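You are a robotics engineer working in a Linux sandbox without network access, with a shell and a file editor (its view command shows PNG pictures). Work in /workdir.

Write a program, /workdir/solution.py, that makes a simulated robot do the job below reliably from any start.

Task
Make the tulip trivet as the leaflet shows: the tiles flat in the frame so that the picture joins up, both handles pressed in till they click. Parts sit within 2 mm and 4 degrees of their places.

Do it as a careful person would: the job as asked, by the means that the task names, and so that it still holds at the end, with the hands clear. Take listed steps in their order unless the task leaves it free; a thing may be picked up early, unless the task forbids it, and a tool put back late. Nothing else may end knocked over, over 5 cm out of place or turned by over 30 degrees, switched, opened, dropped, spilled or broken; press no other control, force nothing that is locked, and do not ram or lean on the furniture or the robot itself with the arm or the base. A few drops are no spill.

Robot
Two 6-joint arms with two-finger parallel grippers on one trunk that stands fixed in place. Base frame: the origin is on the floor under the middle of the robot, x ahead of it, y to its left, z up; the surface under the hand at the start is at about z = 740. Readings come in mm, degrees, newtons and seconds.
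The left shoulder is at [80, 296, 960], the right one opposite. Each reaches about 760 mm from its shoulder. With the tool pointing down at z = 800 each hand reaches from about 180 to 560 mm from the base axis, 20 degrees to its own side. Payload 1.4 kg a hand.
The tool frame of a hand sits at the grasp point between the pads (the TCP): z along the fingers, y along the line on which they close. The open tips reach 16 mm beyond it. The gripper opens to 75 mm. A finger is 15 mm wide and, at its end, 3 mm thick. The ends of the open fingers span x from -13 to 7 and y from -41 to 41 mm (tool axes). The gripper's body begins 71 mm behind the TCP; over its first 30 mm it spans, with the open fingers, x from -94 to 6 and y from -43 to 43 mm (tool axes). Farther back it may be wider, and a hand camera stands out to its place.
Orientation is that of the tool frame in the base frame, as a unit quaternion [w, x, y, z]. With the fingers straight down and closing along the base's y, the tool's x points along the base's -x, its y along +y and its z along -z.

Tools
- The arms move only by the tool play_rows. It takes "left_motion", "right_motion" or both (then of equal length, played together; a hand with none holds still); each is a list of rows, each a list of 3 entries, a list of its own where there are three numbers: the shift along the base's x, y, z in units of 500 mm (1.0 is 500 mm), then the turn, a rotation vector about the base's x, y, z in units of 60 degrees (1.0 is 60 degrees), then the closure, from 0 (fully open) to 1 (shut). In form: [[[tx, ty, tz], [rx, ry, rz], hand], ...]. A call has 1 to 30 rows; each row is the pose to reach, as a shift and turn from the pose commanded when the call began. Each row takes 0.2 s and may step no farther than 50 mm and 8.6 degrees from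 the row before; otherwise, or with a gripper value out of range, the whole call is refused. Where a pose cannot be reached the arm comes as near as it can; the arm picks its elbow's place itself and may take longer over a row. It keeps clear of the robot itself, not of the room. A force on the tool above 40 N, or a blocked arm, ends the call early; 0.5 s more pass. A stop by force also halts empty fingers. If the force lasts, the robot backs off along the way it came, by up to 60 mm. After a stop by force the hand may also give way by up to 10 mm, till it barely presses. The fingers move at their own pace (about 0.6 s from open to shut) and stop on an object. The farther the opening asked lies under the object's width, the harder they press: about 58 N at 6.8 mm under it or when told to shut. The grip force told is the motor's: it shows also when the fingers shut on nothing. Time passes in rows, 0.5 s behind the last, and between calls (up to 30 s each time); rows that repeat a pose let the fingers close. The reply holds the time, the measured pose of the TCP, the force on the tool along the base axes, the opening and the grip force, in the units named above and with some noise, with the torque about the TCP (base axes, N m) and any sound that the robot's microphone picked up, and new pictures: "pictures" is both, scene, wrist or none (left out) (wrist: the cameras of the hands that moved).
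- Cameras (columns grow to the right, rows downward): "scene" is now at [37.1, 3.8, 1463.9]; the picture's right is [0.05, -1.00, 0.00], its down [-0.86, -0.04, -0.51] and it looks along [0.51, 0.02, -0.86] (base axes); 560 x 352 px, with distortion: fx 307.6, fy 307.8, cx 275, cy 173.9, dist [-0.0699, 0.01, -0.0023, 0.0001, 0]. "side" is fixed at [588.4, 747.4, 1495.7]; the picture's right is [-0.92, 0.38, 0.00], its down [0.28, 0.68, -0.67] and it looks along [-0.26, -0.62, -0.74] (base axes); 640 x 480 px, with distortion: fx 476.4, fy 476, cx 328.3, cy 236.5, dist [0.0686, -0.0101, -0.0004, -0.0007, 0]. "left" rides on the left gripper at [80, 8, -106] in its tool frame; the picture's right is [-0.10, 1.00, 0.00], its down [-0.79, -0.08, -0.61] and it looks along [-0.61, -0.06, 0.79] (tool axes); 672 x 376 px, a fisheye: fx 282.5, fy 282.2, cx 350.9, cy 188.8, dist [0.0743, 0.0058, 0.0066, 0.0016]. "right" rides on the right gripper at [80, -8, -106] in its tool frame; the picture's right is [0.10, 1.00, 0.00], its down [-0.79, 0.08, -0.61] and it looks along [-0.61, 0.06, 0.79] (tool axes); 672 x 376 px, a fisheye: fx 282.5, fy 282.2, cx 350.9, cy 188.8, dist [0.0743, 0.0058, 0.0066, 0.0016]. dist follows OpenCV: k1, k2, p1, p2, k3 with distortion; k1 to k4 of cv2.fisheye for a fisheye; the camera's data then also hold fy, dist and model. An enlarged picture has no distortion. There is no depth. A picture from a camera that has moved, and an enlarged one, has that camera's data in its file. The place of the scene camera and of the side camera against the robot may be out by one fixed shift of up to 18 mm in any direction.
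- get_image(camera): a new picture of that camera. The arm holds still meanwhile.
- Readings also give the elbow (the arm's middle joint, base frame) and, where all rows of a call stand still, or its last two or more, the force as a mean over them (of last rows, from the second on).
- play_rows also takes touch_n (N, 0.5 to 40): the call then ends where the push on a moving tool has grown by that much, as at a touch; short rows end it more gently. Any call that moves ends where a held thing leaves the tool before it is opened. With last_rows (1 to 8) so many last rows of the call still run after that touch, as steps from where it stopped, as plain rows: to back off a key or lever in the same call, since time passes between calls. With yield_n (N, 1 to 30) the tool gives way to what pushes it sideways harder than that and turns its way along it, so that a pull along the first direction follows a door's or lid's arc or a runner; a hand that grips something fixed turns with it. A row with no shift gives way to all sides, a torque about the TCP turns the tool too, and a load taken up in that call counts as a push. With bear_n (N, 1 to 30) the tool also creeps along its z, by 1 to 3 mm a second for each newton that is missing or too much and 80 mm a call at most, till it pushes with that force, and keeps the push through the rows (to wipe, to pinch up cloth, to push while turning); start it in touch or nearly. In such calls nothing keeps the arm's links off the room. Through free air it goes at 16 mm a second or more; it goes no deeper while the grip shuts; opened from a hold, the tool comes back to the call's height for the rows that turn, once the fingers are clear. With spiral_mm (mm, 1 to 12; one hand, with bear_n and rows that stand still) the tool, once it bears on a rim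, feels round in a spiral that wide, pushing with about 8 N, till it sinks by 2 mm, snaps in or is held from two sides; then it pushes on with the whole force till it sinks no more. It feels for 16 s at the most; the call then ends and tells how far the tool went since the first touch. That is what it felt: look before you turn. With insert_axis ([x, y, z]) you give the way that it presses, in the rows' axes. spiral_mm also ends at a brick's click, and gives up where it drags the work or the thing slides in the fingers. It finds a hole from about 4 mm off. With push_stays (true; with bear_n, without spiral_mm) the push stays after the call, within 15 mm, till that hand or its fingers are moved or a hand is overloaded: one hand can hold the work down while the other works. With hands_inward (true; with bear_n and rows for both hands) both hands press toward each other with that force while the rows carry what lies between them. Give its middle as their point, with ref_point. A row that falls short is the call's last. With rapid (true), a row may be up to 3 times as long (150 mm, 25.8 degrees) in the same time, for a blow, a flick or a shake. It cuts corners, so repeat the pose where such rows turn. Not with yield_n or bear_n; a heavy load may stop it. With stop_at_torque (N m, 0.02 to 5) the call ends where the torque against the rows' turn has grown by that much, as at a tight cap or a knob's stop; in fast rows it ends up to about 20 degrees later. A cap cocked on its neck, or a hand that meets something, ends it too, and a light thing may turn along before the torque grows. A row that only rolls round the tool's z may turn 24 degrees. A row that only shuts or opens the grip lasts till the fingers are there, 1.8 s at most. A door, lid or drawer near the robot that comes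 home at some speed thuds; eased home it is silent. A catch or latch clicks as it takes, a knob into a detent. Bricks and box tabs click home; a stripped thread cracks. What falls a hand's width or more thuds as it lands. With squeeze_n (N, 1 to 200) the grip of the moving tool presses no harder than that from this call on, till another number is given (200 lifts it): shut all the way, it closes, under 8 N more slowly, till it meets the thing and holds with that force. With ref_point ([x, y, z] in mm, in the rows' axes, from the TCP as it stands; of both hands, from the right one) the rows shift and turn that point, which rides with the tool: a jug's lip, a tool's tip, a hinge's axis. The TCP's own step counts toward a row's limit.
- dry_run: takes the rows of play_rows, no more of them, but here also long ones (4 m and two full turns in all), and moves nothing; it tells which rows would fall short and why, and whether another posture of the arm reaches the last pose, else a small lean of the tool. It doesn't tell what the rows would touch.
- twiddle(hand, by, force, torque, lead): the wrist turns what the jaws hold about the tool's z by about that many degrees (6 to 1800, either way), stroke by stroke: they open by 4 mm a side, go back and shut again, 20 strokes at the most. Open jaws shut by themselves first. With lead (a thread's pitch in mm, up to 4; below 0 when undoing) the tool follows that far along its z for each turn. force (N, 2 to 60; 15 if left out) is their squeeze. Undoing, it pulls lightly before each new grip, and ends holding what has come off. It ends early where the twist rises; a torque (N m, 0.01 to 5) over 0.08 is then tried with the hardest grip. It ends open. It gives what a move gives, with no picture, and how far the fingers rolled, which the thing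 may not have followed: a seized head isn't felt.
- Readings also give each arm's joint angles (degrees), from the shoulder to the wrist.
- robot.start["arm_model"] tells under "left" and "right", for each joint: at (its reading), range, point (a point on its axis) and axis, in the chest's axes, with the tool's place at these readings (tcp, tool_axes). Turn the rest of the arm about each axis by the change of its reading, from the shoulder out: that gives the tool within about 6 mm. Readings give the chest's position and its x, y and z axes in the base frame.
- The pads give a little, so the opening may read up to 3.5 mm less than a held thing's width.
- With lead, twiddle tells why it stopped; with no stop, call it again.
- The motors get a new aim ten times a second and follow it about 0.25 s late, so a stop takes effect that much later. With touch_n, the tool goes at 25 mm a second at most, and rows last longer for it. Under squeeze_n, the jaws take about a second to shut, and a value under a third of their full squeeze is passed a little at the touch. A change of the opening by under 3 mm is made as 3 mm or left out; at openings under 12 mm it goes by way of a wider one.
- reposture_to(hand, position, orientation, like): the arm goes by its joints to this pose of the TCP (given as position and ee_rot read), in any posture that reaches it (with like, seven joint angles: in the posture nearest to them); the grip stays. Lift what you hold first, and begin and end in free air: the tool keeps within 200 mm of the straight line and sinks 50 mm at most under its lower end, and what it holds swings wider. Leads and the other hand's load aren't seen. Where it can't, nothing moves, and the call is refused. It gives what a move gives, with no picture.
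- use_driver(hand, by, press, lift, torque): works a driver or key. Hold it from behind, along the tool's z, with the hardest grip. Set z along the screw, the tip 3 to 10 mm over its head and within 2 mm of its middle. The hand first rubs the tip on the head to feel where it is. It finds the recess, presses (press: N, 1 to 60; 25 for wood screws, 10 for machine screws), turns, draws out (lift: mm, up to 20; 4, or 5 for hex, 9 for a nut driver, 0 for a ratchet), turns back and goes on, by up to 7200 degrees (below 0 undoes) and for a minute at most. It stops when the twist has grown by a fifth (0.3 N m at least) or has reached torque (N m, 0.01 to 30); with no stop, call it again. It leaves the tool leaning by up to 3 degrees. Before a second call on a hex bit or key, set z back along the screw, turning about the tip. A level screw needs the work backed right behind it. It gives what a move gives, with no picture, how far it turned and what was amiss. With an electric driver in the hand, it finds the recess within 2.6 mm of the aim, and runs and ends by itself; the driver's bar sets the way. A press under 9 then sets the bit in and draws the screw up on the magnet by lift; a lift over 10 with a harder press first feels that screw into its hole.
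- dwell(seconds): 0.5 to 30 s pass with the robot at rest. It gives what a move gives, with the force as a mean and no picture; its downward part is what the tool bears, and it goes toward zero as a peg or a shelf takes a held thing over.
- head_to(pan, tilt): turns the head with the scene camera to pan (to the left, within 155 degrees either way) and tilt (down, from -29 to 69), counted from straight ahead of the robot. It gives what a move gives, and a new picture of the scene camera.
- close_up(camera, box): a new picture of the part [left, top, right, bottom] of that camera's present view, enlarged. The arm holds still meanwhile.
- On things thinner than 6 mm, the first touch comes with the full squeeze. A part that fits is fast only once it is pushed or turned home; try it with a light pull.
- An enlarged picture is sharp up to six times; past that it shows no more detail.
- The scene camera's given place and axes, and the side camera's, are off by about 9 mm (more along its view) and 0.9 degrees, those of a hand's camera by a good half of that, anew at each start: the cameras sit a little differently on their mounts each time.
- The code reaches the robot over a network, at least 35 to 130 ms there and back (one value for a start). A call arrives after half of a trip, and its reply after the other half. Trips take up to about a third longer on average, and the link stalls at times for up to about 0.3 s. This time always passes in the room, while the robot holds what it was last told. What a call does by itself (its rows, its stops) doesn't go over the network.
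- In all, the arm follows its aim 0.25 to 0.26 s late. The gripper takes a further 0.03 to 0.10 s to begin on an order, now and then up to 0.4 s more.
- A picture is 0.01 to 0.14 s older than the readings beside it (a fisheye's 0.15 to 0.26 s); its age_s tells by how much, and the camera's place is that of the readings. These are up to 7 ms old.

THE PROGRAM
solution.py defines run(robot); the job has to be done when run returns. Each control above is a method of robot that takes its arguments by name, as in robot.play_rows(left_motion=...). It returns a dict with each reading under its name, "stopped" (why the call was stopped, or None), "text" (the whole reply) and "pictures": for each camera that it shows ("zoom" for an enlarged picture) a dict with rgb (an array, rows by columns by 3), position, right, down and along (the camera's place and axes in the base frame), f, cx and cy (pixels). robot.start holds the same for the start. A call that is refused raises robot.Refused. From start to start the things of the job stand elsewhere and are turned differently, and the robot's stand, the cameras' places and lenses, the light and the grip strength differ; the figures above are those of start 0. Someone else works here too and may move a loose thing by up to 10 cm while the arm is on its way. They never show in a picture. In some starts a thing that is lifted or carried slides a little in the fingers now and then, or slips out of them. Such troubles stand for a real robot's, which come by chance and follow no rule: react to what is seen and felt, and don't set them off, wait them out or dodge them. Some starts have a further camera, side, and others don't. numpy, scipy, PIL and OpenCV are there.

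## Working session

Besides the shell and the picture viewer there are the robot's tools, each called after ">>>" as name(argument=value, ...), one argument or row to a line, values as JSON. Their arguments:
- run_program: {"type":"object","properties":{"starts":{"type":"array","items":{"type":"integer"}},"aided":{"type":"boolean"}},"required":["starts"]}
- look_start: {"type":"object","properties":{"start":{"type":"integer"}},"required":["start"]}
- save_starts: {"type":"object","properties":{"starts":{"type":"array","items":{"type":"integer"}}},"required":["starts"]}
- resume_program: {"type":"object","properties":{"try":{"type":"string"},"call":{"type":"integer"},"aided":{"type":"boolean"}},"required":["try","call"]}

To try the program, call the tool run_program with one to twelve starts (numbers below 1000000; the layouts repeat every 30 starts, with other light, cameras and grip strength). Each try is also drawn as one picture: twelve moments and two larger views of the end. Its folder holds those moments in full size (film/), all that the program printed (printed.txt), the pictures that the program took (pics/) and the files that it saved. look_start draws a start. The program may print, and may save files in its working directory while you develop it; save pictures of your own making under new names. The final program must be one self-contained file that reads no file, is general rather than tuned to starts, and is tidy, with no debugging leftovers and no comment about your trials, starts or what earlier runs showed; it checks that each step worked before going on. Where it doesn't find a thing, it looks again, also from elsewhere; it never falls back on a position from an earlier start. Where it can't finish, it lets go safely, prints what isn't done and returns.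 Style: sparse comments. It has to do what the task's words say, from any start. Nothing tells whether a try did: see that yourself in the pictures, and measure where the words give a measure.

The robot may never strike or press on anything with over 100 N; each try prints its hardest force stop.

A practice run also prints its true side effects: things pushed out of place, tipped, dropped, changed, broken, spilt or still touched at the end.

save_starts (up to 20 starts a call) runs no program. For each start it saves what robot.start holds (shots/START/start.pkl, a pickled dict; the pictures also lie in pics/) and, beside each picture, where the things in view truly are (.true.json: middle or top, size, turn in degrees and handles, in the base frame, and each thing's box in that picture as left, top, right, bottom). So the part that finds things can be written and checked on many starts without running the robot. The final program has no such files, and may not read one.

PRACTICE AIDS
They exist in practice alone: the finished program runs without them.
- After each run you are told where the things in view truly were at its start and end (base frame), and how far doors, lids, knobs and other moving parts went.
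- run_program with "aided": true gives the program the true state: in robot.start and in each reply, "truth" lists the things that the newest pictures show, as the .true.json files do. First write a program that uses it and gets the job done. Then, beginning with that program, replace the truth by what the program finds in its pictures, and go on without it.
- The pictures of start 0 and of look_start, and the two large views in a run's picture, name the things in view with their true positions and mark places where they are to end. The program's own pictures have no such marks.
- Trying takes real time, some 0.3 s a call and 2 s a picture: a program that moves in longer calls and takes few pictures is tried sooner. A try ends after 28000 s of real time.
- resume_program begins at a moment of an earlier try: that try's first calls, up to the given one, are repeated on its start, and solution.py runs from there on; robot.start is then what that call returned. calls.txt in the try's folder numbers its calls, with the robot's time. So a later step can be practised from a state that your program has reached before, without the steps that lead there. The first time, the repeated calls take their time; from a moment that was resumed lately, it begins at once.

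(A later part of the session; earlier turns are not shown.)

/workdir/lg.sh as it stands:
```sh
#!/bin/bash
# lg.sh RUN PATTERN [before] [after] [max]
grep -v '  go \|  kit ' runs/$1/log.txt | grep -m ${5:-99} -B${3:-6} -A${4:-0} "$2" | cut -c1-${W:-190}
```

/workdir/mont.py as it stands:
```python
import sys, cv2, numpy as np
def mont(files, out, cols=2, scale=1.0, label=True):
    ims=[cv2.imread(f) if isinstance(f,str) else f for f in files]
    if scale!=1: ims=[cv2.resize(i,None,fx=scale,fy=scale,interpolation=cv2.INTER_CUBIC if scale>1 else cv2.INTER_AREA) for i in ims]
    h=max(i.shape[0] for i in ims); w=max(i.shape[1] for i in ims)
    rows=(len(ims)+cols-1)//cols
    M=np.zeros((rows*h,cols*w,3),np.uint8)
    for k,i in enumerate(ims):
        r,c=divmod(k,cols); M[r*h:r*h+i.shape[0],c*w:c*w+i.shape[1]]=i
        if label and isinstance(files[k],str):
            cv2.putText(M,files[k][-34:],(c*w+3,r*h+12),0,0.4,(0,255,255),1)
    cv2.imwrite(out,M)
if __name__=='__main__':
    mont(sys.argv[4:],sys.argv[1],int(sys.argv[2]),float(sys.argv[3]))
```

```bash
cd /workdir && for s in 1 2 4 5; do echo "== $s"; ./lg.sh 023_start$s "setback" 12 8; done; echo; ./lg.sh 023_start0 "SEAT" 8 22
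```

```text
== 1
182  96   spot one-leaf 0.89 [1.03 0.10 0.76] [0.61 0.41 0.66]
187  98   spot one-leaf 0.89 [0.09 -0.02 -0.06] [0.01 -0.12 -0.02]
187  98   at hover [0.16 -0.16 -1.85] [-0.15 -0.14 -0.02] [29.0 49.5 77.1 46.4 -4.9 -25.5]
190 100   spot one-leaf 0.94 [-0.46 -0.09 0.19] [-0.02 0.39 -0.05]
190 100 seat one-leaf right 0 [0.16 -0.16 -1.85] -> [-0.46 -0.09 0.19] [-0.02 0.39 -0.05] True
190 100 plan first handle left 5.24 24.00 lean 0.00 [32.0 -3.0 -17.7] False
194 102   spot 1 first handle 0.99 False [-1.62 -0.86 2.52] [-1.56 1.30 -0.50]
194 102 plan first handle left 4.35 24.00 lean 0.00 [32.0 -3.3 -17.5] False
197 104   spot 1 first handle 1.00 False [0.46 0.15 -0.49] [-0.54 -0.17 -0.11]
197 104   at grip [-0.35 -0.40 0.27] [0.61 0.43 0.25]
198 104   gripped 6.70 56.00
201 106   spot 1 first handle 1.00 False [-0.48 0.14 0.36] [-1.33 0.34 0.68]
201 106 setback: the first handle cannot be handed over as it is held
206 108   spot 1 first handle 0.97 False [-0.18 0.00 -0.60] [0.44 -0.01 0.02]
215 108 survey {'first ': ([-170.0, 100.0, -4.0], 91), 'second': ([91.0, -375.0, 3.0], 79)}
215 108 plan first handle left 5.09 24.00 lean 0.00 [17.2 -3.2 0.03] False
219 110   spot 1 first handle 0.89 False [0.53 -0.61 -3.7] [3.7 -5.0 -0.50]
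219 110 plan first handle left 4.11 24.00 lean 0.00 [17.1 -2.72 0.30] False
222 112   spot 1 first handle 0.94 False [-0.12 0.33 0.00] [0.11 1.12 0.35]
222 112   at grip [0.99 -0.45 2.16] [0.33 -1.22 -0.19]
225 114   spot 1 first handle 0.93 False [0.44 -0.36 -0.38] [0.26 -0.24 0.13]
== 2
 72  38   spot purple tulip 0.97 [-0.12 -0.06 0.34] [0.12 -0.31 0.15]
 72  38   at grip [-0.72 -0.24 -1.15] [-0.19 0.05 -0.21]
 76  40   spot purple tulip 0.97 [-0.06 -0.21 -0.05] [-0.17 0.14 0.04]
 76  40   at grip [0.76 0.41 1.70] [0.03 -0.25 0.18]
 80  42   spot purple tulip 0.97 [0.10 0.05 0.03] [-0.03 0.01 -0.04]
 80  42   at grip [-1.66 -0.53 0.71] [0.06 0.21 -0.16]
 81  42   gripped 53.20 21.20
 84  44   spot purple tulip 0.82 [0.52 -1.02 -0.22] [-0.41 -0.15 0.27]
 87  44 plan purple tulip right 1.42 67.00 lean 20.00 [0.00 0.00 -2.64] False
 92  46   spot purple tulip 0.99 [0.62 1.12 0.99] [0.23 0.51 -0.39]
 92  46 plan purple tulip right 0.44 67.00 lean 20.54 [0.00 0.00 -2.64] False
 94  48   spot purple tulip 0.26 [9.9 -4.7 7.9] [-8.6 -19.6 -5.9]
 94  48 setback: the purple tulip is not where it was
102  48 survey {'purple': ([-158.0, 173.0, 5.0], 2), 'two-le': ([-3.0, -219.0, 9.0], 0), 'one-le': ([35.0, 178.0, 10.0], 1), 'stem': ([72.0, -228.0, 8.0], 0), 'first ': ([13.0, -309.0, 4.0],
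102  48 plan purple tulip left 4.44 67.00 lean 1.93 [0.00 0.00 -4.6] True
104  50   spot purple tulip 0.98 [3.5 2.06 -8.1] [0.46 -1.20 -0.28]
104  50 plan purple tulip left 3.49 67.00 lean 0.65 [0.00 0.00 -4.6] True
106  52   spot purple tulip 0.97 [0.49 -0.62 -0.34] [0.27 -0.21 0.12]
106  52   at grip [0.18 -0.72 -0.65] [-0.34 0.18 0.01]
107  52   gripped 53.40 21.20
110  54   spot purple tulip 0.95 [-1.34 0.35 -0.44] [-0.43 -0.06 -0.02]
== 4
 83  42 seat yellow tulip right 1 [-0.82 -0.02 -1.37] -> [-0.74 -0.46 0.17] [0.09 0.00 0.13] True
 83  42 plan purple tulip left 5.68 67.00 lean 13.09 [0.00 0.00 -4.6] True
 87  44   spot purple tulip 0.98 [1.40 1.50 -2.02] [0.74 0.57 -0.05]
 87  44 plan purple tulip left 4.62 67.00 lean 13.16 [0.00 0.00 -4.6] True
 89  46   spot purple tulip 0.97 [0.32 -0.13 -0.08] [-0.10 -0.11 0.00]
 89  46   at grip [1.04 -0.09 0.38] [-0.00 0.01 -0.21]
 90  46   gripped 53.30 21.50
 93  48   spot purple tulip 0.96 [0.21 -0.26 -0.18] [-0.13 -0.07 -0.03]
 96  48 plan purple tulip right 1.42 67.00 lean 20.00 [0.00 0.00 -2.64] False
101  50   spot purple tulip 0.98 [0.13 1.11 0.79] [0.18 0.75 0.05]
101  50 plan purple tulip right 0.46 67.00 lean 20.69 [0.00 0.00 -2.64] False
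103  52   spot purple tulip 0.15 [13.2 -7.4 10.0] [0.58 -18.8 -14.2]
103  52 setback: the purple tulip is not where it was
111  52 survey {'purple': ([-224.0, 129.0, 8.0], 4), 'one-le': ([79.0, 186.0, 10.0], 0), 'stem': ([46.0, -211.0, 8.0], 0), 'two-le': ([112.0, -381.0, 8.0], 19), 'first ': ([-47.0, -247.0, 5.
111  52 plan purple tulip right 2.90 67.00 lean 4.22 [0.00 0.00 -4.6] False
114  54   spot purple tulip 0.98 [2.03 1.27 -8.2] [0.65 -3.9 -0.62]
114  54 plan purple tulip right 2.52 67.00 lean 0.61 [0.00 0.00 -4.6] False
116  56   spot purple tulip 0.97 [-0.20 0.80 0.62] [-0.46 0.25 -0.16]
116  56   at grip [-0.21 -2.35 -0.25] [0.01 0.16 0.02]
118  58   spot purple tulip 0.97 [-0.13 -0.29 -0.03] [-0.13 0.14 0.03]
118  58   at grip [0.04 0.00 -0.31] [0.17 -0.12 0.07]
== 5
147  86   at hover [0.38 -0.16 0.34] [-0.09 -0.14 -0.33] [-41.2 51.7 72.5 38.3 9.4 40.3]
150  88   spot one-leaf 0.97 [0.27 0.11 -0.09] [-0.00 0.33 0.13]
150  88 seat one-leaf left 0 [0.38 -0.16 0.34] -> [0.27 0.11 -0.09] [-0.00 0.33 0.13] True
150  88 plan first handle right 5.54 24.00 lean 0.00 [32.0 -3.3 -17.4] False
156  90   spot 1 first handle 0.96 False [0.06 1.16 1.07] [-1.85 0.52 0.20]
156  90 plan first handle right 4.35 24.00 lean 0.00 [-32.0 -3.3 -17.5] False
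159  92   spot 1 first handle 0.99 False [0.08 -0.13 0.73] [0.46 -0.05 -0.37]
159  92 plan first handle right 4.84 24.00 lean 0.00 [32.0 -3.3 -17.5] False
162  94   spot 1 first handle 0.98 False [-0.36 0.21 -0.71] [-0.37 0.11 0.34]
162  94 plan first handle right 4.36 24.00 lean 0.00 [-32.0 -3.3 -17.5] False
165  96   spot 1 first handle 0.99 False [0.13 0.07 0.32] [0.41 -0.02 -0.22]
165  96 plan first handle right 4.85 24.00 lean 0.00 [32.0 -3.3 -17.5] False
165  96 setback: the first handle does not hold still
172  96 survey {'first ': ([17.0, -272.0, 4.0], 98), 'second': ([83.0, 339.0, 2.0], 89)}
172  96 plan first handle right 5.67 24.00 lean 20.00 [-32.0 -1.18 -16.7] False
176  98   spot 1 first handle 0.95 False [1.10 -0.96 0.60] [-1.87 0.71 0.31]
176  98 plan first handle right 4.60 24.00 lean 20.00 [-32.0 -1.16 -16.8] False
179 100   spot 1 first handle 0.95 False [-0.06 -0.02 -0.11] [-1.40 -0.30 0.01]
179 100   at grip [0.75 -0.10 0.59] [1.43 0.39 -0.07]
180 100   gripped 6.90 51.10
183 102   spot 1 first handle 0.98 False [-0.41 -1.11 0.27] [1.17 0.37 -0.14]

146  71 plan two-leaf left 0.04 67.00 lean 9.50 [0.00 0.00 -3.6] False
148  73   spot two-leaf 0.94 [0.22 -0.62 -1.12] [-0.04 0.29 -0.09]
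148  73   at grip [0.28 0.51 -0.34] [0.05 -0.27 0.02]
149  73   gripped 53.40 22.30
152  75   spot two-leaf 0.93 [0.97 -0.82 -0.40] [-0.31 -0.43 0.39]
154  77   spot two-leaf 0.93 [0.05 -0.00 -0.05] [-0.03 -0.04 0.00]
154  77   at hover [-0.08 -0.33 -0.47] [-0.15 0.06 0.15] [-23.4 39.2 94.4 32.4 3.8 23.9]
157  79   spot two-leaf 0.95 [-0.87 -0.22 1.43] [0.70 0.95 0.13]
157  79 SEAT two-leaf left 0 [-0.08 -0.33 -0.47] -> [-0.87 -0.22 1.43] [0.70 0.95 0.13] False
157  79 plan two-leaf left 0.32 22.00 lean 1.18 [0.00 0.00 2.45] True
159  81   spot two-leaf 0.93 [0.25 -0.17 -0.43] [0.85 -0.32 0.21]
159  81 plan two-leaf left 0.03 22.00 lean 1.67 [0.00 0.00 2.45] True
164  83   spot two-leaf 0.93 [-1.39 -0.58 1.80] [1.32 0.87 0.24]
164  83 EASE two-leaf [-0.62 -0.39 1.01] [1.54 0.63 0.35] -> [-1.39 -0.58 1.80] [1.32 0.87 0.24] False
164  83 plan two-leaf left 0.05 22.00 lean 1.58 [0.00 0.00 2.45] True
166  85   spot two-leaf 0.94 [0.75 0.33 -1.18] [-0.23 0.18 -0.04]
166  85 plan two-leaf left 0.03 22.00 lean 1.51 [0.00 0.00 2.45] True
171  87   spot two-leaf 0.93 [-0.98 -0.61 1.31] [1.30 0.62 0.32]
171  87 EASE two-leaf [-0.64 -0.25 0.62] [1.09 1.04 0.20] -> [-0.98 -0.61 1.31] [1.30 0.62 0.32] True
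171  87 plan one-leaf left 0.92 67.00 lean 9.94 [0.00 0.00 -3.6] False
173  89   spot one-leaf 0.96 [-0.09 -0.24 -1.21] [0.28 -0.89 0.02]
173  89 plan one-leaf left 0.05 67.00 lean 10.84 [0.00 0.00 -3.6] False
175  91   spot one-leaf 0.92 [-0.36 -0.05 0.16] [-0.47 0.37 -0.13]
175  91   at grip [0.70 -0.63 0.93] [0.56 -0.48 0.29]
176  91   gripped 53.40 22.60
179  93   spot one-leaf 0.95 [-0.11 -0.95 0.65] [-0.66 -0.47 0.33]
185  95   spot one-leaf 0.95 [0.00 -0.00 -0.00] [0.01 -0.04 0.01]
185  95   at hover [0.56 -0.98 0.88] [-0.16 -0.48 -0.12] [-38.3 51.4 71.4 45.4 -8.1 -50.6]
192  97   spot one-leaf 0.95 [0.01 0.01 0.02] [0.03 0.02 -0.01]
192  97   at hover [0.49 -0.54 -0.29] [-0.12 0.01 0.19] [-38.1 51.8 70.9 45.8 -8.4 -50.5]
195  99   spot one-leaf 0.97 [0.77 0.61 -0.55] [-0.98 -0.89 0.01]
```

```bash
cd /workdir && cat dev.py sk.py ed.py; cat src/tile.py src/handle.py
```

```text
import pickle, json, glob, sys, time

for _f in ('base','picture','view','edges','kit','tile','gripper','handle','motion','site','plan'): exec(open(f'/workdir/src/{_f}.py').read())
np.set_printoptions(precision=2,suppress=True,linewidth=170)
from mont import mont
def load(path):
    d=json.load(open(path+'.json')); d={k:(np.array(v) if isinstance(v,list) else v) for k,v in d.items()}
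    d['rgb']=cv2.imread(path+'.png')[:,:,::-1].copy(); return d
def bgr(rgb,gain=1.0): return np.clip(np.asarray(rgb,np.float32)[:,:,::-1]*gain,0,255).astype(np.uint8).copy()
def draw(v,polys,T=None,s=2,gain=1.3,col=(0,255,0),img=None):
    im=cv2.resize(bgr(v.rgb,gain),None,fx=s,fy=s,interpolation=cv2.INTER_CUBIC) if img is None else img
    for p in polys:
        p=np.asarray(p,float); q=np.concatenate([np.linspace(a,b,12) for a,b in zip(p[:-1],p[1:])])
        uv=(v.project(q,T)+0.5)*s-0.5
        if np.abs(uv).max()<1e5: cv2.polylines(im,[np.round(uv*16).astype(np.int32)],False,col,1,cv2.LINE_AA,4)
    return im
def dots(im,uv,s=2,col=(0,255,0),r=1):
    for u in np.asarray(uv).reshape(-1,2):
        if np.abs(u).max()<1e4: cv2.circle(im,tuple(np.round(((u+0.5)*s-0.5)*16).astype(int)),int(r*16),col,-1,cv2.LINE_AA,4)
    return im
def rect(x0,x1,y0,y1,z): return [[x0,y0,z],[x1,y0,z],[x1,y1,z],[x0,y1,z],[x0,y0,z]]
def circle(c,r,n=16):
    a=np.linspace(0,2*np.pi,n+1); return np.stack([c[0]+r*np.cos(a),c[1]+r*np.sin(a),c[2]+0*a],1)
def things(l):
    t=l['truth']; return t['things'] if isinstance(t,dict) else t
def true_kit(s):
    for k in (s,s%30,s%30+30):
        for f in glob.glob(f'/workdir/shots/{k}/pics/*.true.json'):
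            for t in json.load(open(f))['things']:
                if t['name']=='kit board': return pose(None,t['centre'][:2]+[753])
def survey(s,run='008'):
    L=pickle.load(open(f'/workdir/runs/{run}_start{s}/log.pkl','rb'))
    V=[View(l['pic']) for l in L]
    K=search_kit(V[0]); K,q,_=fit_kit(V[:1],K,(8,4,2)); 
    for v in V: v.T=V[0].T
    K,q,_=fit_kit(V[:3],K,(4,2,2))
    return L,V,K,q
def world(s,run='008'):
    L,V,K,q=survey(s,run); Kt=true_kit(s)
    if Kt is None: Kt=pose(None,{6:[478,-120,753],12:[478,-20,753],15:[528,80,753]}[s%30])
    for v in V: v.T=inv(K)@v.T
    return L,V,Kt
for _f in ('rig','job'): exec(open(f'/workdir/src/{_f}.py').read())
def log(*a): pass
def keep(*a,**k): pass
def kept(run):
    K=pickle.load(open(glob.glob(f'/workdir/runs/{run:03d}_*/kept.pkl' if isinstance(run,int) else f'/workdir/runs/{run}/kept.pkl')[0],'rb')); return K
def kview(k):
    rgb=cv2.imdecode(k['png'],1); p=dict(rgb=rgb,f=k['f'][0],fy=k['f'][1],cx=k['c'][0],cy=k['c'][1],dist=k['dist'],model='fisheye' if k['fisheye'] else None,right=[1,0,0],down=[0,1,0],along=[0,0,1],position=[0,0,0])
    v=View(p,k['cam'])
    if k['mask'] is not None: v.mask=np.unpackbits(k['mask'])[:v.h*v.w].reshape(v.h,v.w)>0
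    return v
def kdraw(k,s=1.5,gain=1.3):
    v=kview(k); t=k['tag']
    if t=='kit': im=draw(v,[rect(-69,69,-127,127,14),rect(-100,100,-370,370,0)]+[rect(x-27.6,x+27.6,y-27.6,y+27.6,14) for x in (-29,29) for y in (-58,0,58)],k['K'],s,gain)
    elif t=='tile':
        im=draw(v,[rect(-27,27,-27,27,0)],k['T'],s,gain,col=(255,0,0))
        if k['M'] is not None: im=draw(v,[rect(-27,27,-27,27,0)],k['M'],s,gain,img=im)
    elif t=='handle':
        im=draw(v,[SPINE[:len(SPINE)//2],SPINE[len(SPINE)//2:]],k['T'],s,gain,col=(255,0,0))
        if k['M'] is not None: dots(im,v.project(handle_outline(apply(inv(k['M']),v.T[:3,3]))[0],k['M']),s,r=0.8)
    else: im=draw(v,[],None,s,gain)
    if v.mask is not None:
        cs,_=cv2.findContours(cv2.resize(v.mask.astype(np.uint8),im.shape[1::-1],interpolation=cv2.INTER_NEAREST),cv2.RETR_LIST,cv2.CHAIN_APPROX_SIMPLE); cv2.drawContours(im,cs,-1,(0,0,255),1)
    cv2.putText(im,'%s %.2f'%(t,k.get('share',0)),(5,20),0,0.6,(0,255,255),2); return im
def terms_img(v,K,reach=1.5,s=1.6):
    im=cv2.resize(bgr(v.rgb,1.5),None,fx=s,fy=s,interpolation=cv2.INTER_CUBIC)
    for (_,p,uv,n,w) in kit_terms(v,K,reach)[0]:
        r=((v.project(p,K)-uv)*n).sum(1)
        for a,b,c in zip(uv,r,w):
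            if c>0.1: dots(im,a,s,(0,255,0) if abs(b)<1 else (0,0,255),1.2)
    return im
exec(open('dev.py').read())
K=kept(sys.argv[1] if '_' in sys.argv[1] else int(sys.argv[1])); idx=list(map(int,sys.argv[2:])); ims=[]
for i in idx:
    k=K[i]
    if k['tag']=='handle':
        v=kview(k); s=2.6*282/v.f[0]; im=kdraw(k,s); c=(v.project(apply(k['T'],HANDLE_MIDDLE))*s).astype(int); im=cv2.copyMakeBorder(im,300,300,300,300,0)[c[1]+300-210:c[1]+300+210,c[0]+300-220:c[0]+300+220].copy()
        cv2.putText(im,'%d %.2f'%(i,k['share']),(5,20),0,0.6,(0,255,255),2); ims.append(im)
    else: ims.append(kdraw(k,1.0 if len(idx)>1 else 2))
mont(ims,'v/a.png',(3 if K[idx[0]]['tag']=='handle' else 2) if len(idx)>1 else 1)
def sub(f,a,b):
    f='/workdir/src/'+f+'.py'; s=open(f).read(); assert a in s,(f,a); open(f,'w').write(s.replace(a,b,1))
def between(f,a,b,new):
    f='/workdir/src/'+f+'.py'; s=open(f).read(); i=s.index(a); j=s.index(b,i) if b else len(s); open(f,'w').write(s[:i]+new+s[j:])


# ---------------------------------------------------------------- seeing tiles
# Tile axes: origin in the middle of the painted face, x to the picture's top, y to its left.

TILES = ('yellow tulip', 'red tulip', 'purple tulip', 'two-leaf', 'stem', 'one-leaf')
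TILE_HALF, TILE_THICK = 27.0, 10.0
CELL = {name: (1 - k // 3 * 2, 1 - k % 3) for k, name in enumerate(TILES)}
FACE_GRID = 0.997 * np.arange(26.5, -27, -1.0)
ARTWORK = cv2.imdecode(np.frombuffer(base64.b64decode(PICTURE), np.uint8), cv2.IMREAD_COLOR)[:, :, ::-1]
FACES = {name: np.log(ARTWORK[k // 3 * 54:k // 3 * 54 + 54, k % 3 * 54:k % 3 * 54 + 54].astype(np.float32) + 14)
         for k, name in enumerate(TILES)}


def seat_of(name):
    """A tile's place in the kit's axes."""
    row, column = CELL[name]
    return pose(None, [row * PITCH / 2, column * PITCH, POCKET_FLOOR + TILE_THICK])


def shows_face(eye, least):
    """Whether a camera, given in a tile's axes, stands high enough over the face to read it."""
    return unit(eye[:3, 3])[2] > least


def detail(image, valid, fine, coarse):
    """Band-pass of the valid part of an image, which takes out light and shade."""
    v = valid.astype(np.float32)

    def smooth(s):
        return cv2.GaussianBlur(image * v[..., None], (0, 0), s, borderType=cv2.BORDER_CONSTANT) / \
            (cv2.GaussianBlur(v, (0, 0), s, borderType=cv2.BORDER_CONSTANT)[..., None] + 1e-4)
    return smooth(fine) - smooth(coarse)


def log_patch(view, T, xs, ys):
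    grid = np.stack([*np.meshgrid(xs, ys, indexing='ij'), np.zeros((len(xs), len(ys)))], -1)
    uv = view.project(grid, T)
    scale = view.f[0] / np.linalg.norm(T[:3, 3] - view.T[:3, 3]) * abs(xs[1] - xs[0])
    rgb = view.sample(uv, round(0.35 * scale * 2) / 2 if scale > 1.5 else 0.0)
    seen = view.sees(uv)
    level = np.percentile(rgb[seen], 80) if seen.any() else 200.0
    return np.log(rgb + 0.07 * level + 1), seen, grid


def fit_tile(view, name, T, bands=((2.0, 9.0), (1.0, 5.0), (0.6, 3.0)), sure=(20.0, 20.0)):
    """Refines a tile's pose on its painted face; gives the pose and how alike the face looks."""
    start, alike = T, 0.0
    inner = np.zeros((54, 54), bool)
    inner[1:-1, 1:-1] = True
    stiff = stiffness_of(*sure)
    for fine, coarse in bands:
        for _ in range(8):
            patch, seen, grid = log_patch(view, T, FACE_GRID, FACE_GRID)
            valid = seen & inner
            eye = apply(inv(T), view.T[:3, 3])
            if valid.mean() < 0.35 or eye[2] < 0.12 * np.linalg.norm(eye):
                return T, 0.0
            got, want = detail(patch, valid, fine, coarse), detail(FACES[name], valid, fine, coarse)
            a, b = got[valid], want[valid]
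            alike = float((a * b).sum() / np.sqrt((a * a).sum() * (b * b).sum() + 1e-9))
            gain = np.sqrt(cv2.GaussianBlur((want ** 2).sum(-1) * valid, (0, 0), 10) /
                           (cv2.GaussianBlur((got ** 2).sum(-1) * valid, (0, 0), 10) + 1e-9))
            got = got * gain[..., None]
            du, dv = (-g[valid] for g in np.gradient((got + want) / 2, axis=(0, 1)))
            p = grid[valid]
            moves = np.stack([np.tile(a, (len(p), 1)) for a in T[:3, :3]] +
                             [np.radians(np.cross(a, p)) for a in T[:3, :3]], 1)
            sight = p - eye
            slide = moves[..., :2] - moves[..., 2:] * (sight[:, :2] / sight[:, 2:])[:, None]
            J = du[..., None] * slide[:, None, :, 0] + dv[..., None] * slide[:, None, :, 1]
            r = (got - want)[valid]
            size = np.linalg.norm(r, axis=1)
            noise = np.percentile(size, 75) + 0.01
            w = 1 / (1 + (size / (2 * noise)) ** 2) / (3 * noise) ** 2 / max(1.0, 2 * fine) ** 2
            Jw = (J * w[:, None, None]).reshape(-1, 6)
            x = -np.linalg.solve(Jw.T @ J.reshape(-1, 6) + stiff, Jw.T @ r.ravel() + stiff @ np.concatenate(gap(start, T)))
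            T = nudged(T, x / max(1.0, np.abs(x).max() / 6))
            if np.abs(x).max() < 0.05 * fine:
                break
    return T, alike


def match_tile(view, names, T, radius, turns, leans):
    """Best rough (likeness, name, pose) among shifts, turns and leans about the pose T."""
    xs = np.arange(round(radius / 2) + 13, -round(radius / 2) - 14, -1) * 2.0
    full = np.ones((27, 27), bool)
    small = {n: detail(cv2.resize(FACES[n], (27, 27), interpolation=cv2.INTER_AREA), full, 0.9, 8.0) for n in names}
    quarters = range(4) if max(turns) - min(turns) > 60 else (0,)
    best = (-1.0, None, T)
    for lean in leans:
        for turn in turns:
            M = pose(rot(lean) @ T[:3, :3] @ rz(turn), T[:3, 3])
            patch, seen, _ = log_patch(view, M, xs, xs)
            patch = detail(patch, seen, 0.9, 12.0) * seen[..., None]
            for n in names:
                for k in quarters:
                    match = cv2.matchTemplate(patch, np.ascontiguousarray(np.rot90(small[n], k)), cv2.TM_CCOEFF_NORMED)
                    _, score, _, (j, i) = cv2.minMaxLoc(np.nan_to_num(match))
                    if score > best[0]:
                        best = (score, n, M @ pose(rz(90 * k), [xs[i + 13], xs[j + 13], 0]))
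    return best


LEVEL = [(0, 0, 0)]
LEANS = [(20 * np.cos(a), 20 * np.sin(a), 0) for a in np.arange(8) * np.pi / 4]
ALL_TURNS = range(0, 90, 10)


def identify_tile(view, names, point, radius=24):
    """(likeness, name, pose) of the tile near a point, whichever way it lies."""
    best = (0.0, None, None)
    for leans in (LEVEL, LEANS[::2], LEANS[1::2], np.multiply(LEANS, 1.7)):
        score, name, T = match_tile(view, names, pose(None, point), radius, ALL_TURNS, leans)
        if score > 0.25:
            T, alike = fit_tile(view, name, T, ((2.0, 9.0), (1.0, 5.0)), ((30.0, 30.0, 2.0), 12.0))
            if alike > best[0] and tilt_of(T) < 50:
                best = (alike, name, T)
        if best[0] > 0.85:
            break
    return best


def peaks(score, count, spacing):
    top = (score == cv2.dilate(score, np.ones((spacing, spacing), np.uint8))) & (score > 0)
    at = np.argwhere(top)
    return at[np.argsort(-score[top])[:count]]


def table_map(views, z, step):
    """The table top from above, pieced together from the views."""
    xs, ys = np.arange(-330, 250, step), np.arange(-620, 620, step)
    image, have = np.zeros((len(xs), len(ys), 3), np.float32), np.zeros((len(xs), len(ys)), bool)
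    for v in sorted(views, key=lambda v: v.f[0]):
        rgb, seen = top_view(v, pose(None, [0, 0, z]), xs, ys)
        image[seen], have = rgb[seen], have | seen
    return image, have, xs, ys


def best_view(views, point, size=45.0):
    """The sharpest view that shows all round a point."""
    ring = point + size * np.array([[1, 1, 0], [1, -1, 0], [-1, 1, 0], [-1, -1, 0]])
    return max(views, key=lambda v: (v.sees(v.project(ring)).sum(), v.f[0]))


def find_tiles(views, names):
    """Poses of those of the named tiles that the views show."""
    z = TILE_THICK - 2
    image, have, xs, ys = table_map(views, z, 2.5)
    r, g, b = np.moveaxis(np.log(image + 0.25 * np.median(image[have]) + 1), -1, 0)
    light = cv2.GaussianBlur(g, (0, 0), 6) - np.median(g[have])
    tints = ((TILES[:1], np.minimum(r, g) - b), (TILES[1:2], r - np.maximum(g, b)),
             (TILES[2:3], np.minimum(r + 0.3, b) - g), (TILES[3:], g - np.maximum(r, b)))
    found = {}
    for group, tint in tints:
        group = [n for n in group if n in names]
        tint = np.clip(tint - np.median(tint[have]) - 0.1, 0, 0.5) * have
        score = cv2.GaussianBlur(tint, (0, 0), 3.5) * np.clip(light + 0.3, 0.05, 1.0)
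        for i, j in peaks(score, 10 if group else 0, 15):
            point = np.array([xs[i], ys[j], z])
            if any(np.linalg.norm(T[:2, 3] - point[:2]) < 25 for _, T in found.values()):
                continue
            alike, name, T = identify_tile(best_view(views, point), group, point)
            if alike > max(0.62, found.get(name, (0,))[0]):
                found[name] = (alike, T)
            if all(found.get(n, (0,))[0] > 0.78 for n in group):
                break
    return {n: T for n, (_, T) in found.items()}


# ---------------------------------------------------------------- seeing handles
# Handle axes: origin in the middle of the bar, x along it, z away from the pins.

HANDLES = ('first handle', 'second handle')
TUBE, BEND, COLLAR, COLLAR_Z, PIN, PIN_Z = 3.55, 12.0, 7.0, -28.0, 2.3, -37.5
HANDLE_MIDDLE = np.array([0.0, 0.0, -17.0])
COLLARS = np.array([[HOLE_X, 0, COLLAR_Z], [-HOLE_X, 0, COLLAR_Z]])
PIN_TIPS = np.array([[HOLE_X, 0, PIN_Z], [-HOLE_X, 0, PIN_Z]])
HANDLE_SEATS = [pose(None, [0, y, FRAME_TOP - COLLAR_Z]) for y in (HOLE_Y, -HOLE_Y)]
FLIP = pose(rz(180))


def ring(count):
    a = np.arange(count) * 2 * np.pi / count
    return np.stack([np.cos(a), np.sin(a), 0 * a], 1)


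def handle_spine():
    """Points along the middle of the tube and the pins, their tangents and radii."""
    a = np.radians(np.arange(5, 90, 10))
    half = [([x, 0, 0], [1, 0, 0], TUBE) for x in np.arange(1.0, HOLE_X - BEND, 2.0)]
    half += [([HOLE_X - BEND + BEND * s, 0, BEND * (c - 1)], [c, 0, -s], TUBE) for s, c in zip(np.sin(a), np.cos(a))]
    half += [([HOLE_X, 0, z], [0, 0, -1], TUBE) for z in np.arange(-BEND - 1, COLLAR_Z + 3.5, -2.0)]
    half += [([HOLE_X, 0, z], [0, 0, -1], PIN) for z in np.linspace(COLLAR_Z - 1, PIN_Z + PIN, 5)]
    c, t, r = (np.array(v, float) for v in zip(*half))
    return np.concatenate([c, c * [-1, 1, 1]]), np.concatenate([t, t * [-1, 1, 1]]), np.tile(r, 2)


SPINE, SPINE_DIR, SPINE_RADIUS = handle_spine()
RIMS, RIM_DIR = (COLLARS[:, None] + COLLAR * ring(20)).reshape(-1, 3), np.tile(np.cross(UP, ring(20)), (2, 1))


def handle_outline(eye):
    """Points, tangents and outward directions of the handle's silhouette."""
    across, off_rim = unit(np.cross(SPINE_DIR, SPINE - eye)), unit(np.cross(RIM_DIR, RIMS - eye))
    pts = [SPINE + across * SPINE_RADIUS[:, None], SPINE - across * SPINE_RADIUS[:, None], RIMS, RIMS]
    outs = [across, -across, off_rim, -off_rim]
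    for ball in PIN_TIPS + PIN * UP:
        side = unit(np.cross(UP, ball - eye))
        outs.append(unit(unit(np.cross(side, ball - eye)) + np.outer([-0.8, -0.25, 0.25, 0.8], side)))
        pts.append(ball + PIN * outs[-1])
    pts, outs = np.concatenate(pts), np.concatenate(outs)
    rays = unit(pts + 0.3 * outs - eye)
    spine = SPINE - eye
    clear = ((spine ** 2).sum(1) - (rays @ spine.T) ** 2 > SPINE_RADIUS ** 2).all(1)
    for c in COLLARS:
        for rise in (0.0, 1.0, 2.0, 3.0):
            hit = eye + rays * (c[2] + rise - eye[2]) / (rays[:, 2:] + 1e-9)
            clear &= np.linalg.norm((hit - c)[:, :2], axis=1) > COLLAR - 0.65 * rise
        x, y, z = (eye + rays * (rays @ (c - eye))[:, None] - c).T
        clear &= (np.abs(z - 1.5) > 1.5) | (np.hypot(x, y) > COLLAR - 0.65 * z)
    return pts[clear], unit(np.cross(outs, rays))[clear], outs[clear]


def brassiness(rgb):
    r, g, b = np.moveaxis(np.log(rgb + 6.0), -1, 0)
    return 0.3 * r + 0.7 * g - b - 1.5 * np.maximum(g - r + 0.1, 0)


def off_brass(rgb):
    tint = -np.diff(cv2.GaussianBlur(brassiness(rgb), (7, 1), 1.0), axis=1)
    return tint if rgb.shape[1] > 22 else np.sqrt(np.maximum(tint, 0) * changing(rgb))


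def edge_on(view, T):
    return abs(unit(view.T[:3, 3] - T[:3, 3]) @ T[:3, 1]) < 0.3


def fit_handle(views, T, reaches=(4.0, 2.5, 1.5, 1.0, 0.7), sure=(10.0, 20.0)):
    """Refines a handle's pose on its outlines (reaches in mm); gives the pose, the share and the length found.

    Seen only edge-on, its height and the slope of its bar hardly show; they stay as they are.
    """
    frozen = all(edge_on(view, T) for view in views)
    prior = (T, stiffness_of(*sure) + frozen * stiffness_of((99, 99, 0.03), (99, 0.03, 99), T[:3, :3]))
    for reach in reaches:
        terms, close = [], []
        for view in views:
            eye = apply(inv(T), view.T[:3, 3])
            pts, dirs, outs = handle_outline(eye)
            at = apply(T, pts)
            sunk = (pts[:, 2] < COLLAR_Z - 0.5) & (at[:, 2] < FIXED_HEIGHTS[cells(at)] + 0.5) & (T[2, 2] > 0.9)
            seen = view.sees(view.project(at)) & ~sunk
            if seen.sum() >= 20:
                scale = view.f[0] / np.linalg.norm(eye - HANDLE_MIDDLE)
                uv, nor, strength = find_edges(view, T, pts[seen], dirs[seen], outs[seen], max(1.5, reach * scale), off_brass, 0.5 * scale)
                terms.append((view, pts[seen], uv, nor / scale, np.clip(strength / 0.04 - 0.3, 0, 1)))
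                close.append(np.full(seen.sum(), max(0.55, 0.7 / scale)))
        if not terms:
            return prior[0], 0.0, 0.0
        T, misfit, _ = settle(T, terms, max(0.3, reach / 3), prior, HANDLE_MIDDLE, 3)
    found = np.concatenate([term[4] for term in terms]) * (np.abs(misfit) < np.concatenate(close))
    return T, float(found.mean()), float(2 * found.sum())


def brass_map(rgb, seen, step):
    """How likely each cell of a top view is to be thin and brass, from -1 to 1."""
    brass = brassiness(cv2.GaussianBlur(rgb, (0, 0), 0.7))
    brass = np.where(seen, brass, np.median(brass[seen])).astype(np.float32)
    brass = cv2.morphologyEx(brass, cv2.MORPH_TOPHAT, np.ones((int(10 / step) * 2 + 1,) * 2, np.uint8))
    return (np.clip(brass / 0.2 - 1.2, -1, 1) * seen).astype(np.float32)


def handle_pattern(R, sight, step, half):
    spine = (SPINE - HANDLE_MIDDLE) @ R.T
    at = (spine[:, :2] - spine[:, 2:] * sight[:2] / sight[2]) / step + half
    pattern = np.zeros((2 * half + 1,) * 2, np.float32)
    for (i, j), r in zip(at, SPINE_RADIUS):
        cv2.circle(pattern, (int(j * 4), int(i * 4)), int(r / step * 4), 1.0, -1, cv2.LINE_8, 2)
    return pattern - 0.2 * (cv2.dilate(pattern, np.ones((5, 5), np.uint8)) - pattern)


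LIES = [rx(97), rx(70), rx(125), ry(20) @ rx(95), ry(-20) @ rx(95), np.eye(3)]


def best_handle(view, starts):
    return max((fit_handle([view], T, sure=((15.0, 15.0, 4.0), 20.0)) for T in starts), key=lambda f: f[1] * f[2])


def look_alikes(view, T):
    """Poses with nearly the same outline: tipped a little, or mirrored in depth."""
    middle = apply(T, HANDLE_MIDDLE)
    sight = unit(middle - view.T[:3, 3])
    turns = [T[:3, :3] @ rot(w) for w in ((0, 0, 0), (18, 0, 0), (-18, 0, 0), (0, 0, 12), (0, 0, -12))]
    turns.append((np.eye(3) - 2 * np.outer(sight, sight)) @ T[:3, :3] @ np.diag([1, -1, 1]))
    return [pose(R, middle - R @ HANDLE_MIDDLE) for R in turns]


def identify_handle(view, point, radius, count=7):
    """(share of the outline found, pose) of the handle near a point, whichever way it lies."""
    step, half = 1.5, 34
    xs = np.arange(-half - int(radius / step), half + int(radius / step) + 1) * step
    rgb, seen = top_view(view, pose(None, point), xs, xs)
    if seen.mean() < 0.2:
        return 0.0, None
    brass, rough = brass_map(rgb, seen, step), []
    for lie in LIES:
        tries = []
        for yaw in range(0, 360, 10):
            R = rz(yaw) @ lie
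            match = cv2.matchTemplate(brass, handle_pattern(R, point - view.T[:3, 3], step, half), cv2.TM_CCORR)
            _, score, _, (j, i) = cv2.minMaxLoc(match)
            rise = 24.0 - point[2] if lie is LIES[-1] else 0.0
            sight = point - view.T[:3, 3]
            tries.append((score, pose(R, point + [xs[i + half], xs[j + half], 0] + sight * rise / sight[2] - R @ HANDLE_MIDDLE)))
        rough += sorted(tries, key=lambda t: -t[0])[:2]
    rough.sort(key=lambda t: -t[0])
    if rough[0][0] < 40:
        return 0.0, None
    best = best_handle(view, [T for _, T in rough[:count]])
    for _ in range(2):
        T, before = best[0], best[1] * best[2]
        best = max(best, best_handle(view, look_alikes(view, T)), key=lambda f: f[1] * f[2])
        if best[1] * best[2] < 1.1 * before:
            break
    return best[1], best[0]


def middle_of(name, T):
    return apply(T, HANDLE_MIDDLE if name in HANDLES else [0, 0, -TILE_THICK / 2])


def sight_gap(view, a, b):
    """How far apart two points are across the line of sight."""
    return np.linalg.norm(np.cross(unit(a - view.T[:3, 3]), b - a))


def find_handles(views, known, count):
    """Poses of up to so many handles that the views show, other than those among the known parts."""
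    z, step, half = 5.0, 2.5, 19
    image, have, xs, ys = table_map(views, z, step)
    brass = brass_map(image, have, step)
    x, y = np.meshgrid(xs, ys, indexing='ij')
    for name, T in known.items():
        if name in TILES and (name == TILES[0] or T[2, 3] < FRAME_TOP):
            brass[np.hypot(x - T[0, 3], y - T[1, 3]) < 26] = -0.5
    brass = np.pad(brass, half)
    score = np.max([cv2.matchTemplate(brass, handle_pattern(rz(yaw) @ lie, np.array([1, 0, -1.6]), step, half), cv2.TM_CCORR)
                    for yaw in range(0, 360, 15) for lie in (LIES[0], LIES[-1])], 0)
    taken, found = [T for name, T in known.items() if name in HANDLES], []
    for i, j in peaks(score + 20, 7, 21):
        point = np.array([xs[i], ys[j], z])
        share, T = identify_handle(best_view(views, point), point, 18)
        if share > 0.45 and all(sight_gap(views[0], apply(T, HANDLE_MIDDLE), apply(M, HANDLE_MIDDLE)) > 22 for M in taken):
            found.append((share, T))
            taken.append(T)
        if sum(share > 0.7 for share, _ in found) >= count:
            break
    return sorted((T for _, T in sorted(found, key=lambda f: -f[0])[:count]), key=lambda T: abs(abs(T[1, 3]) - HOLE_Y) + abs(T[0, 3]))
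```

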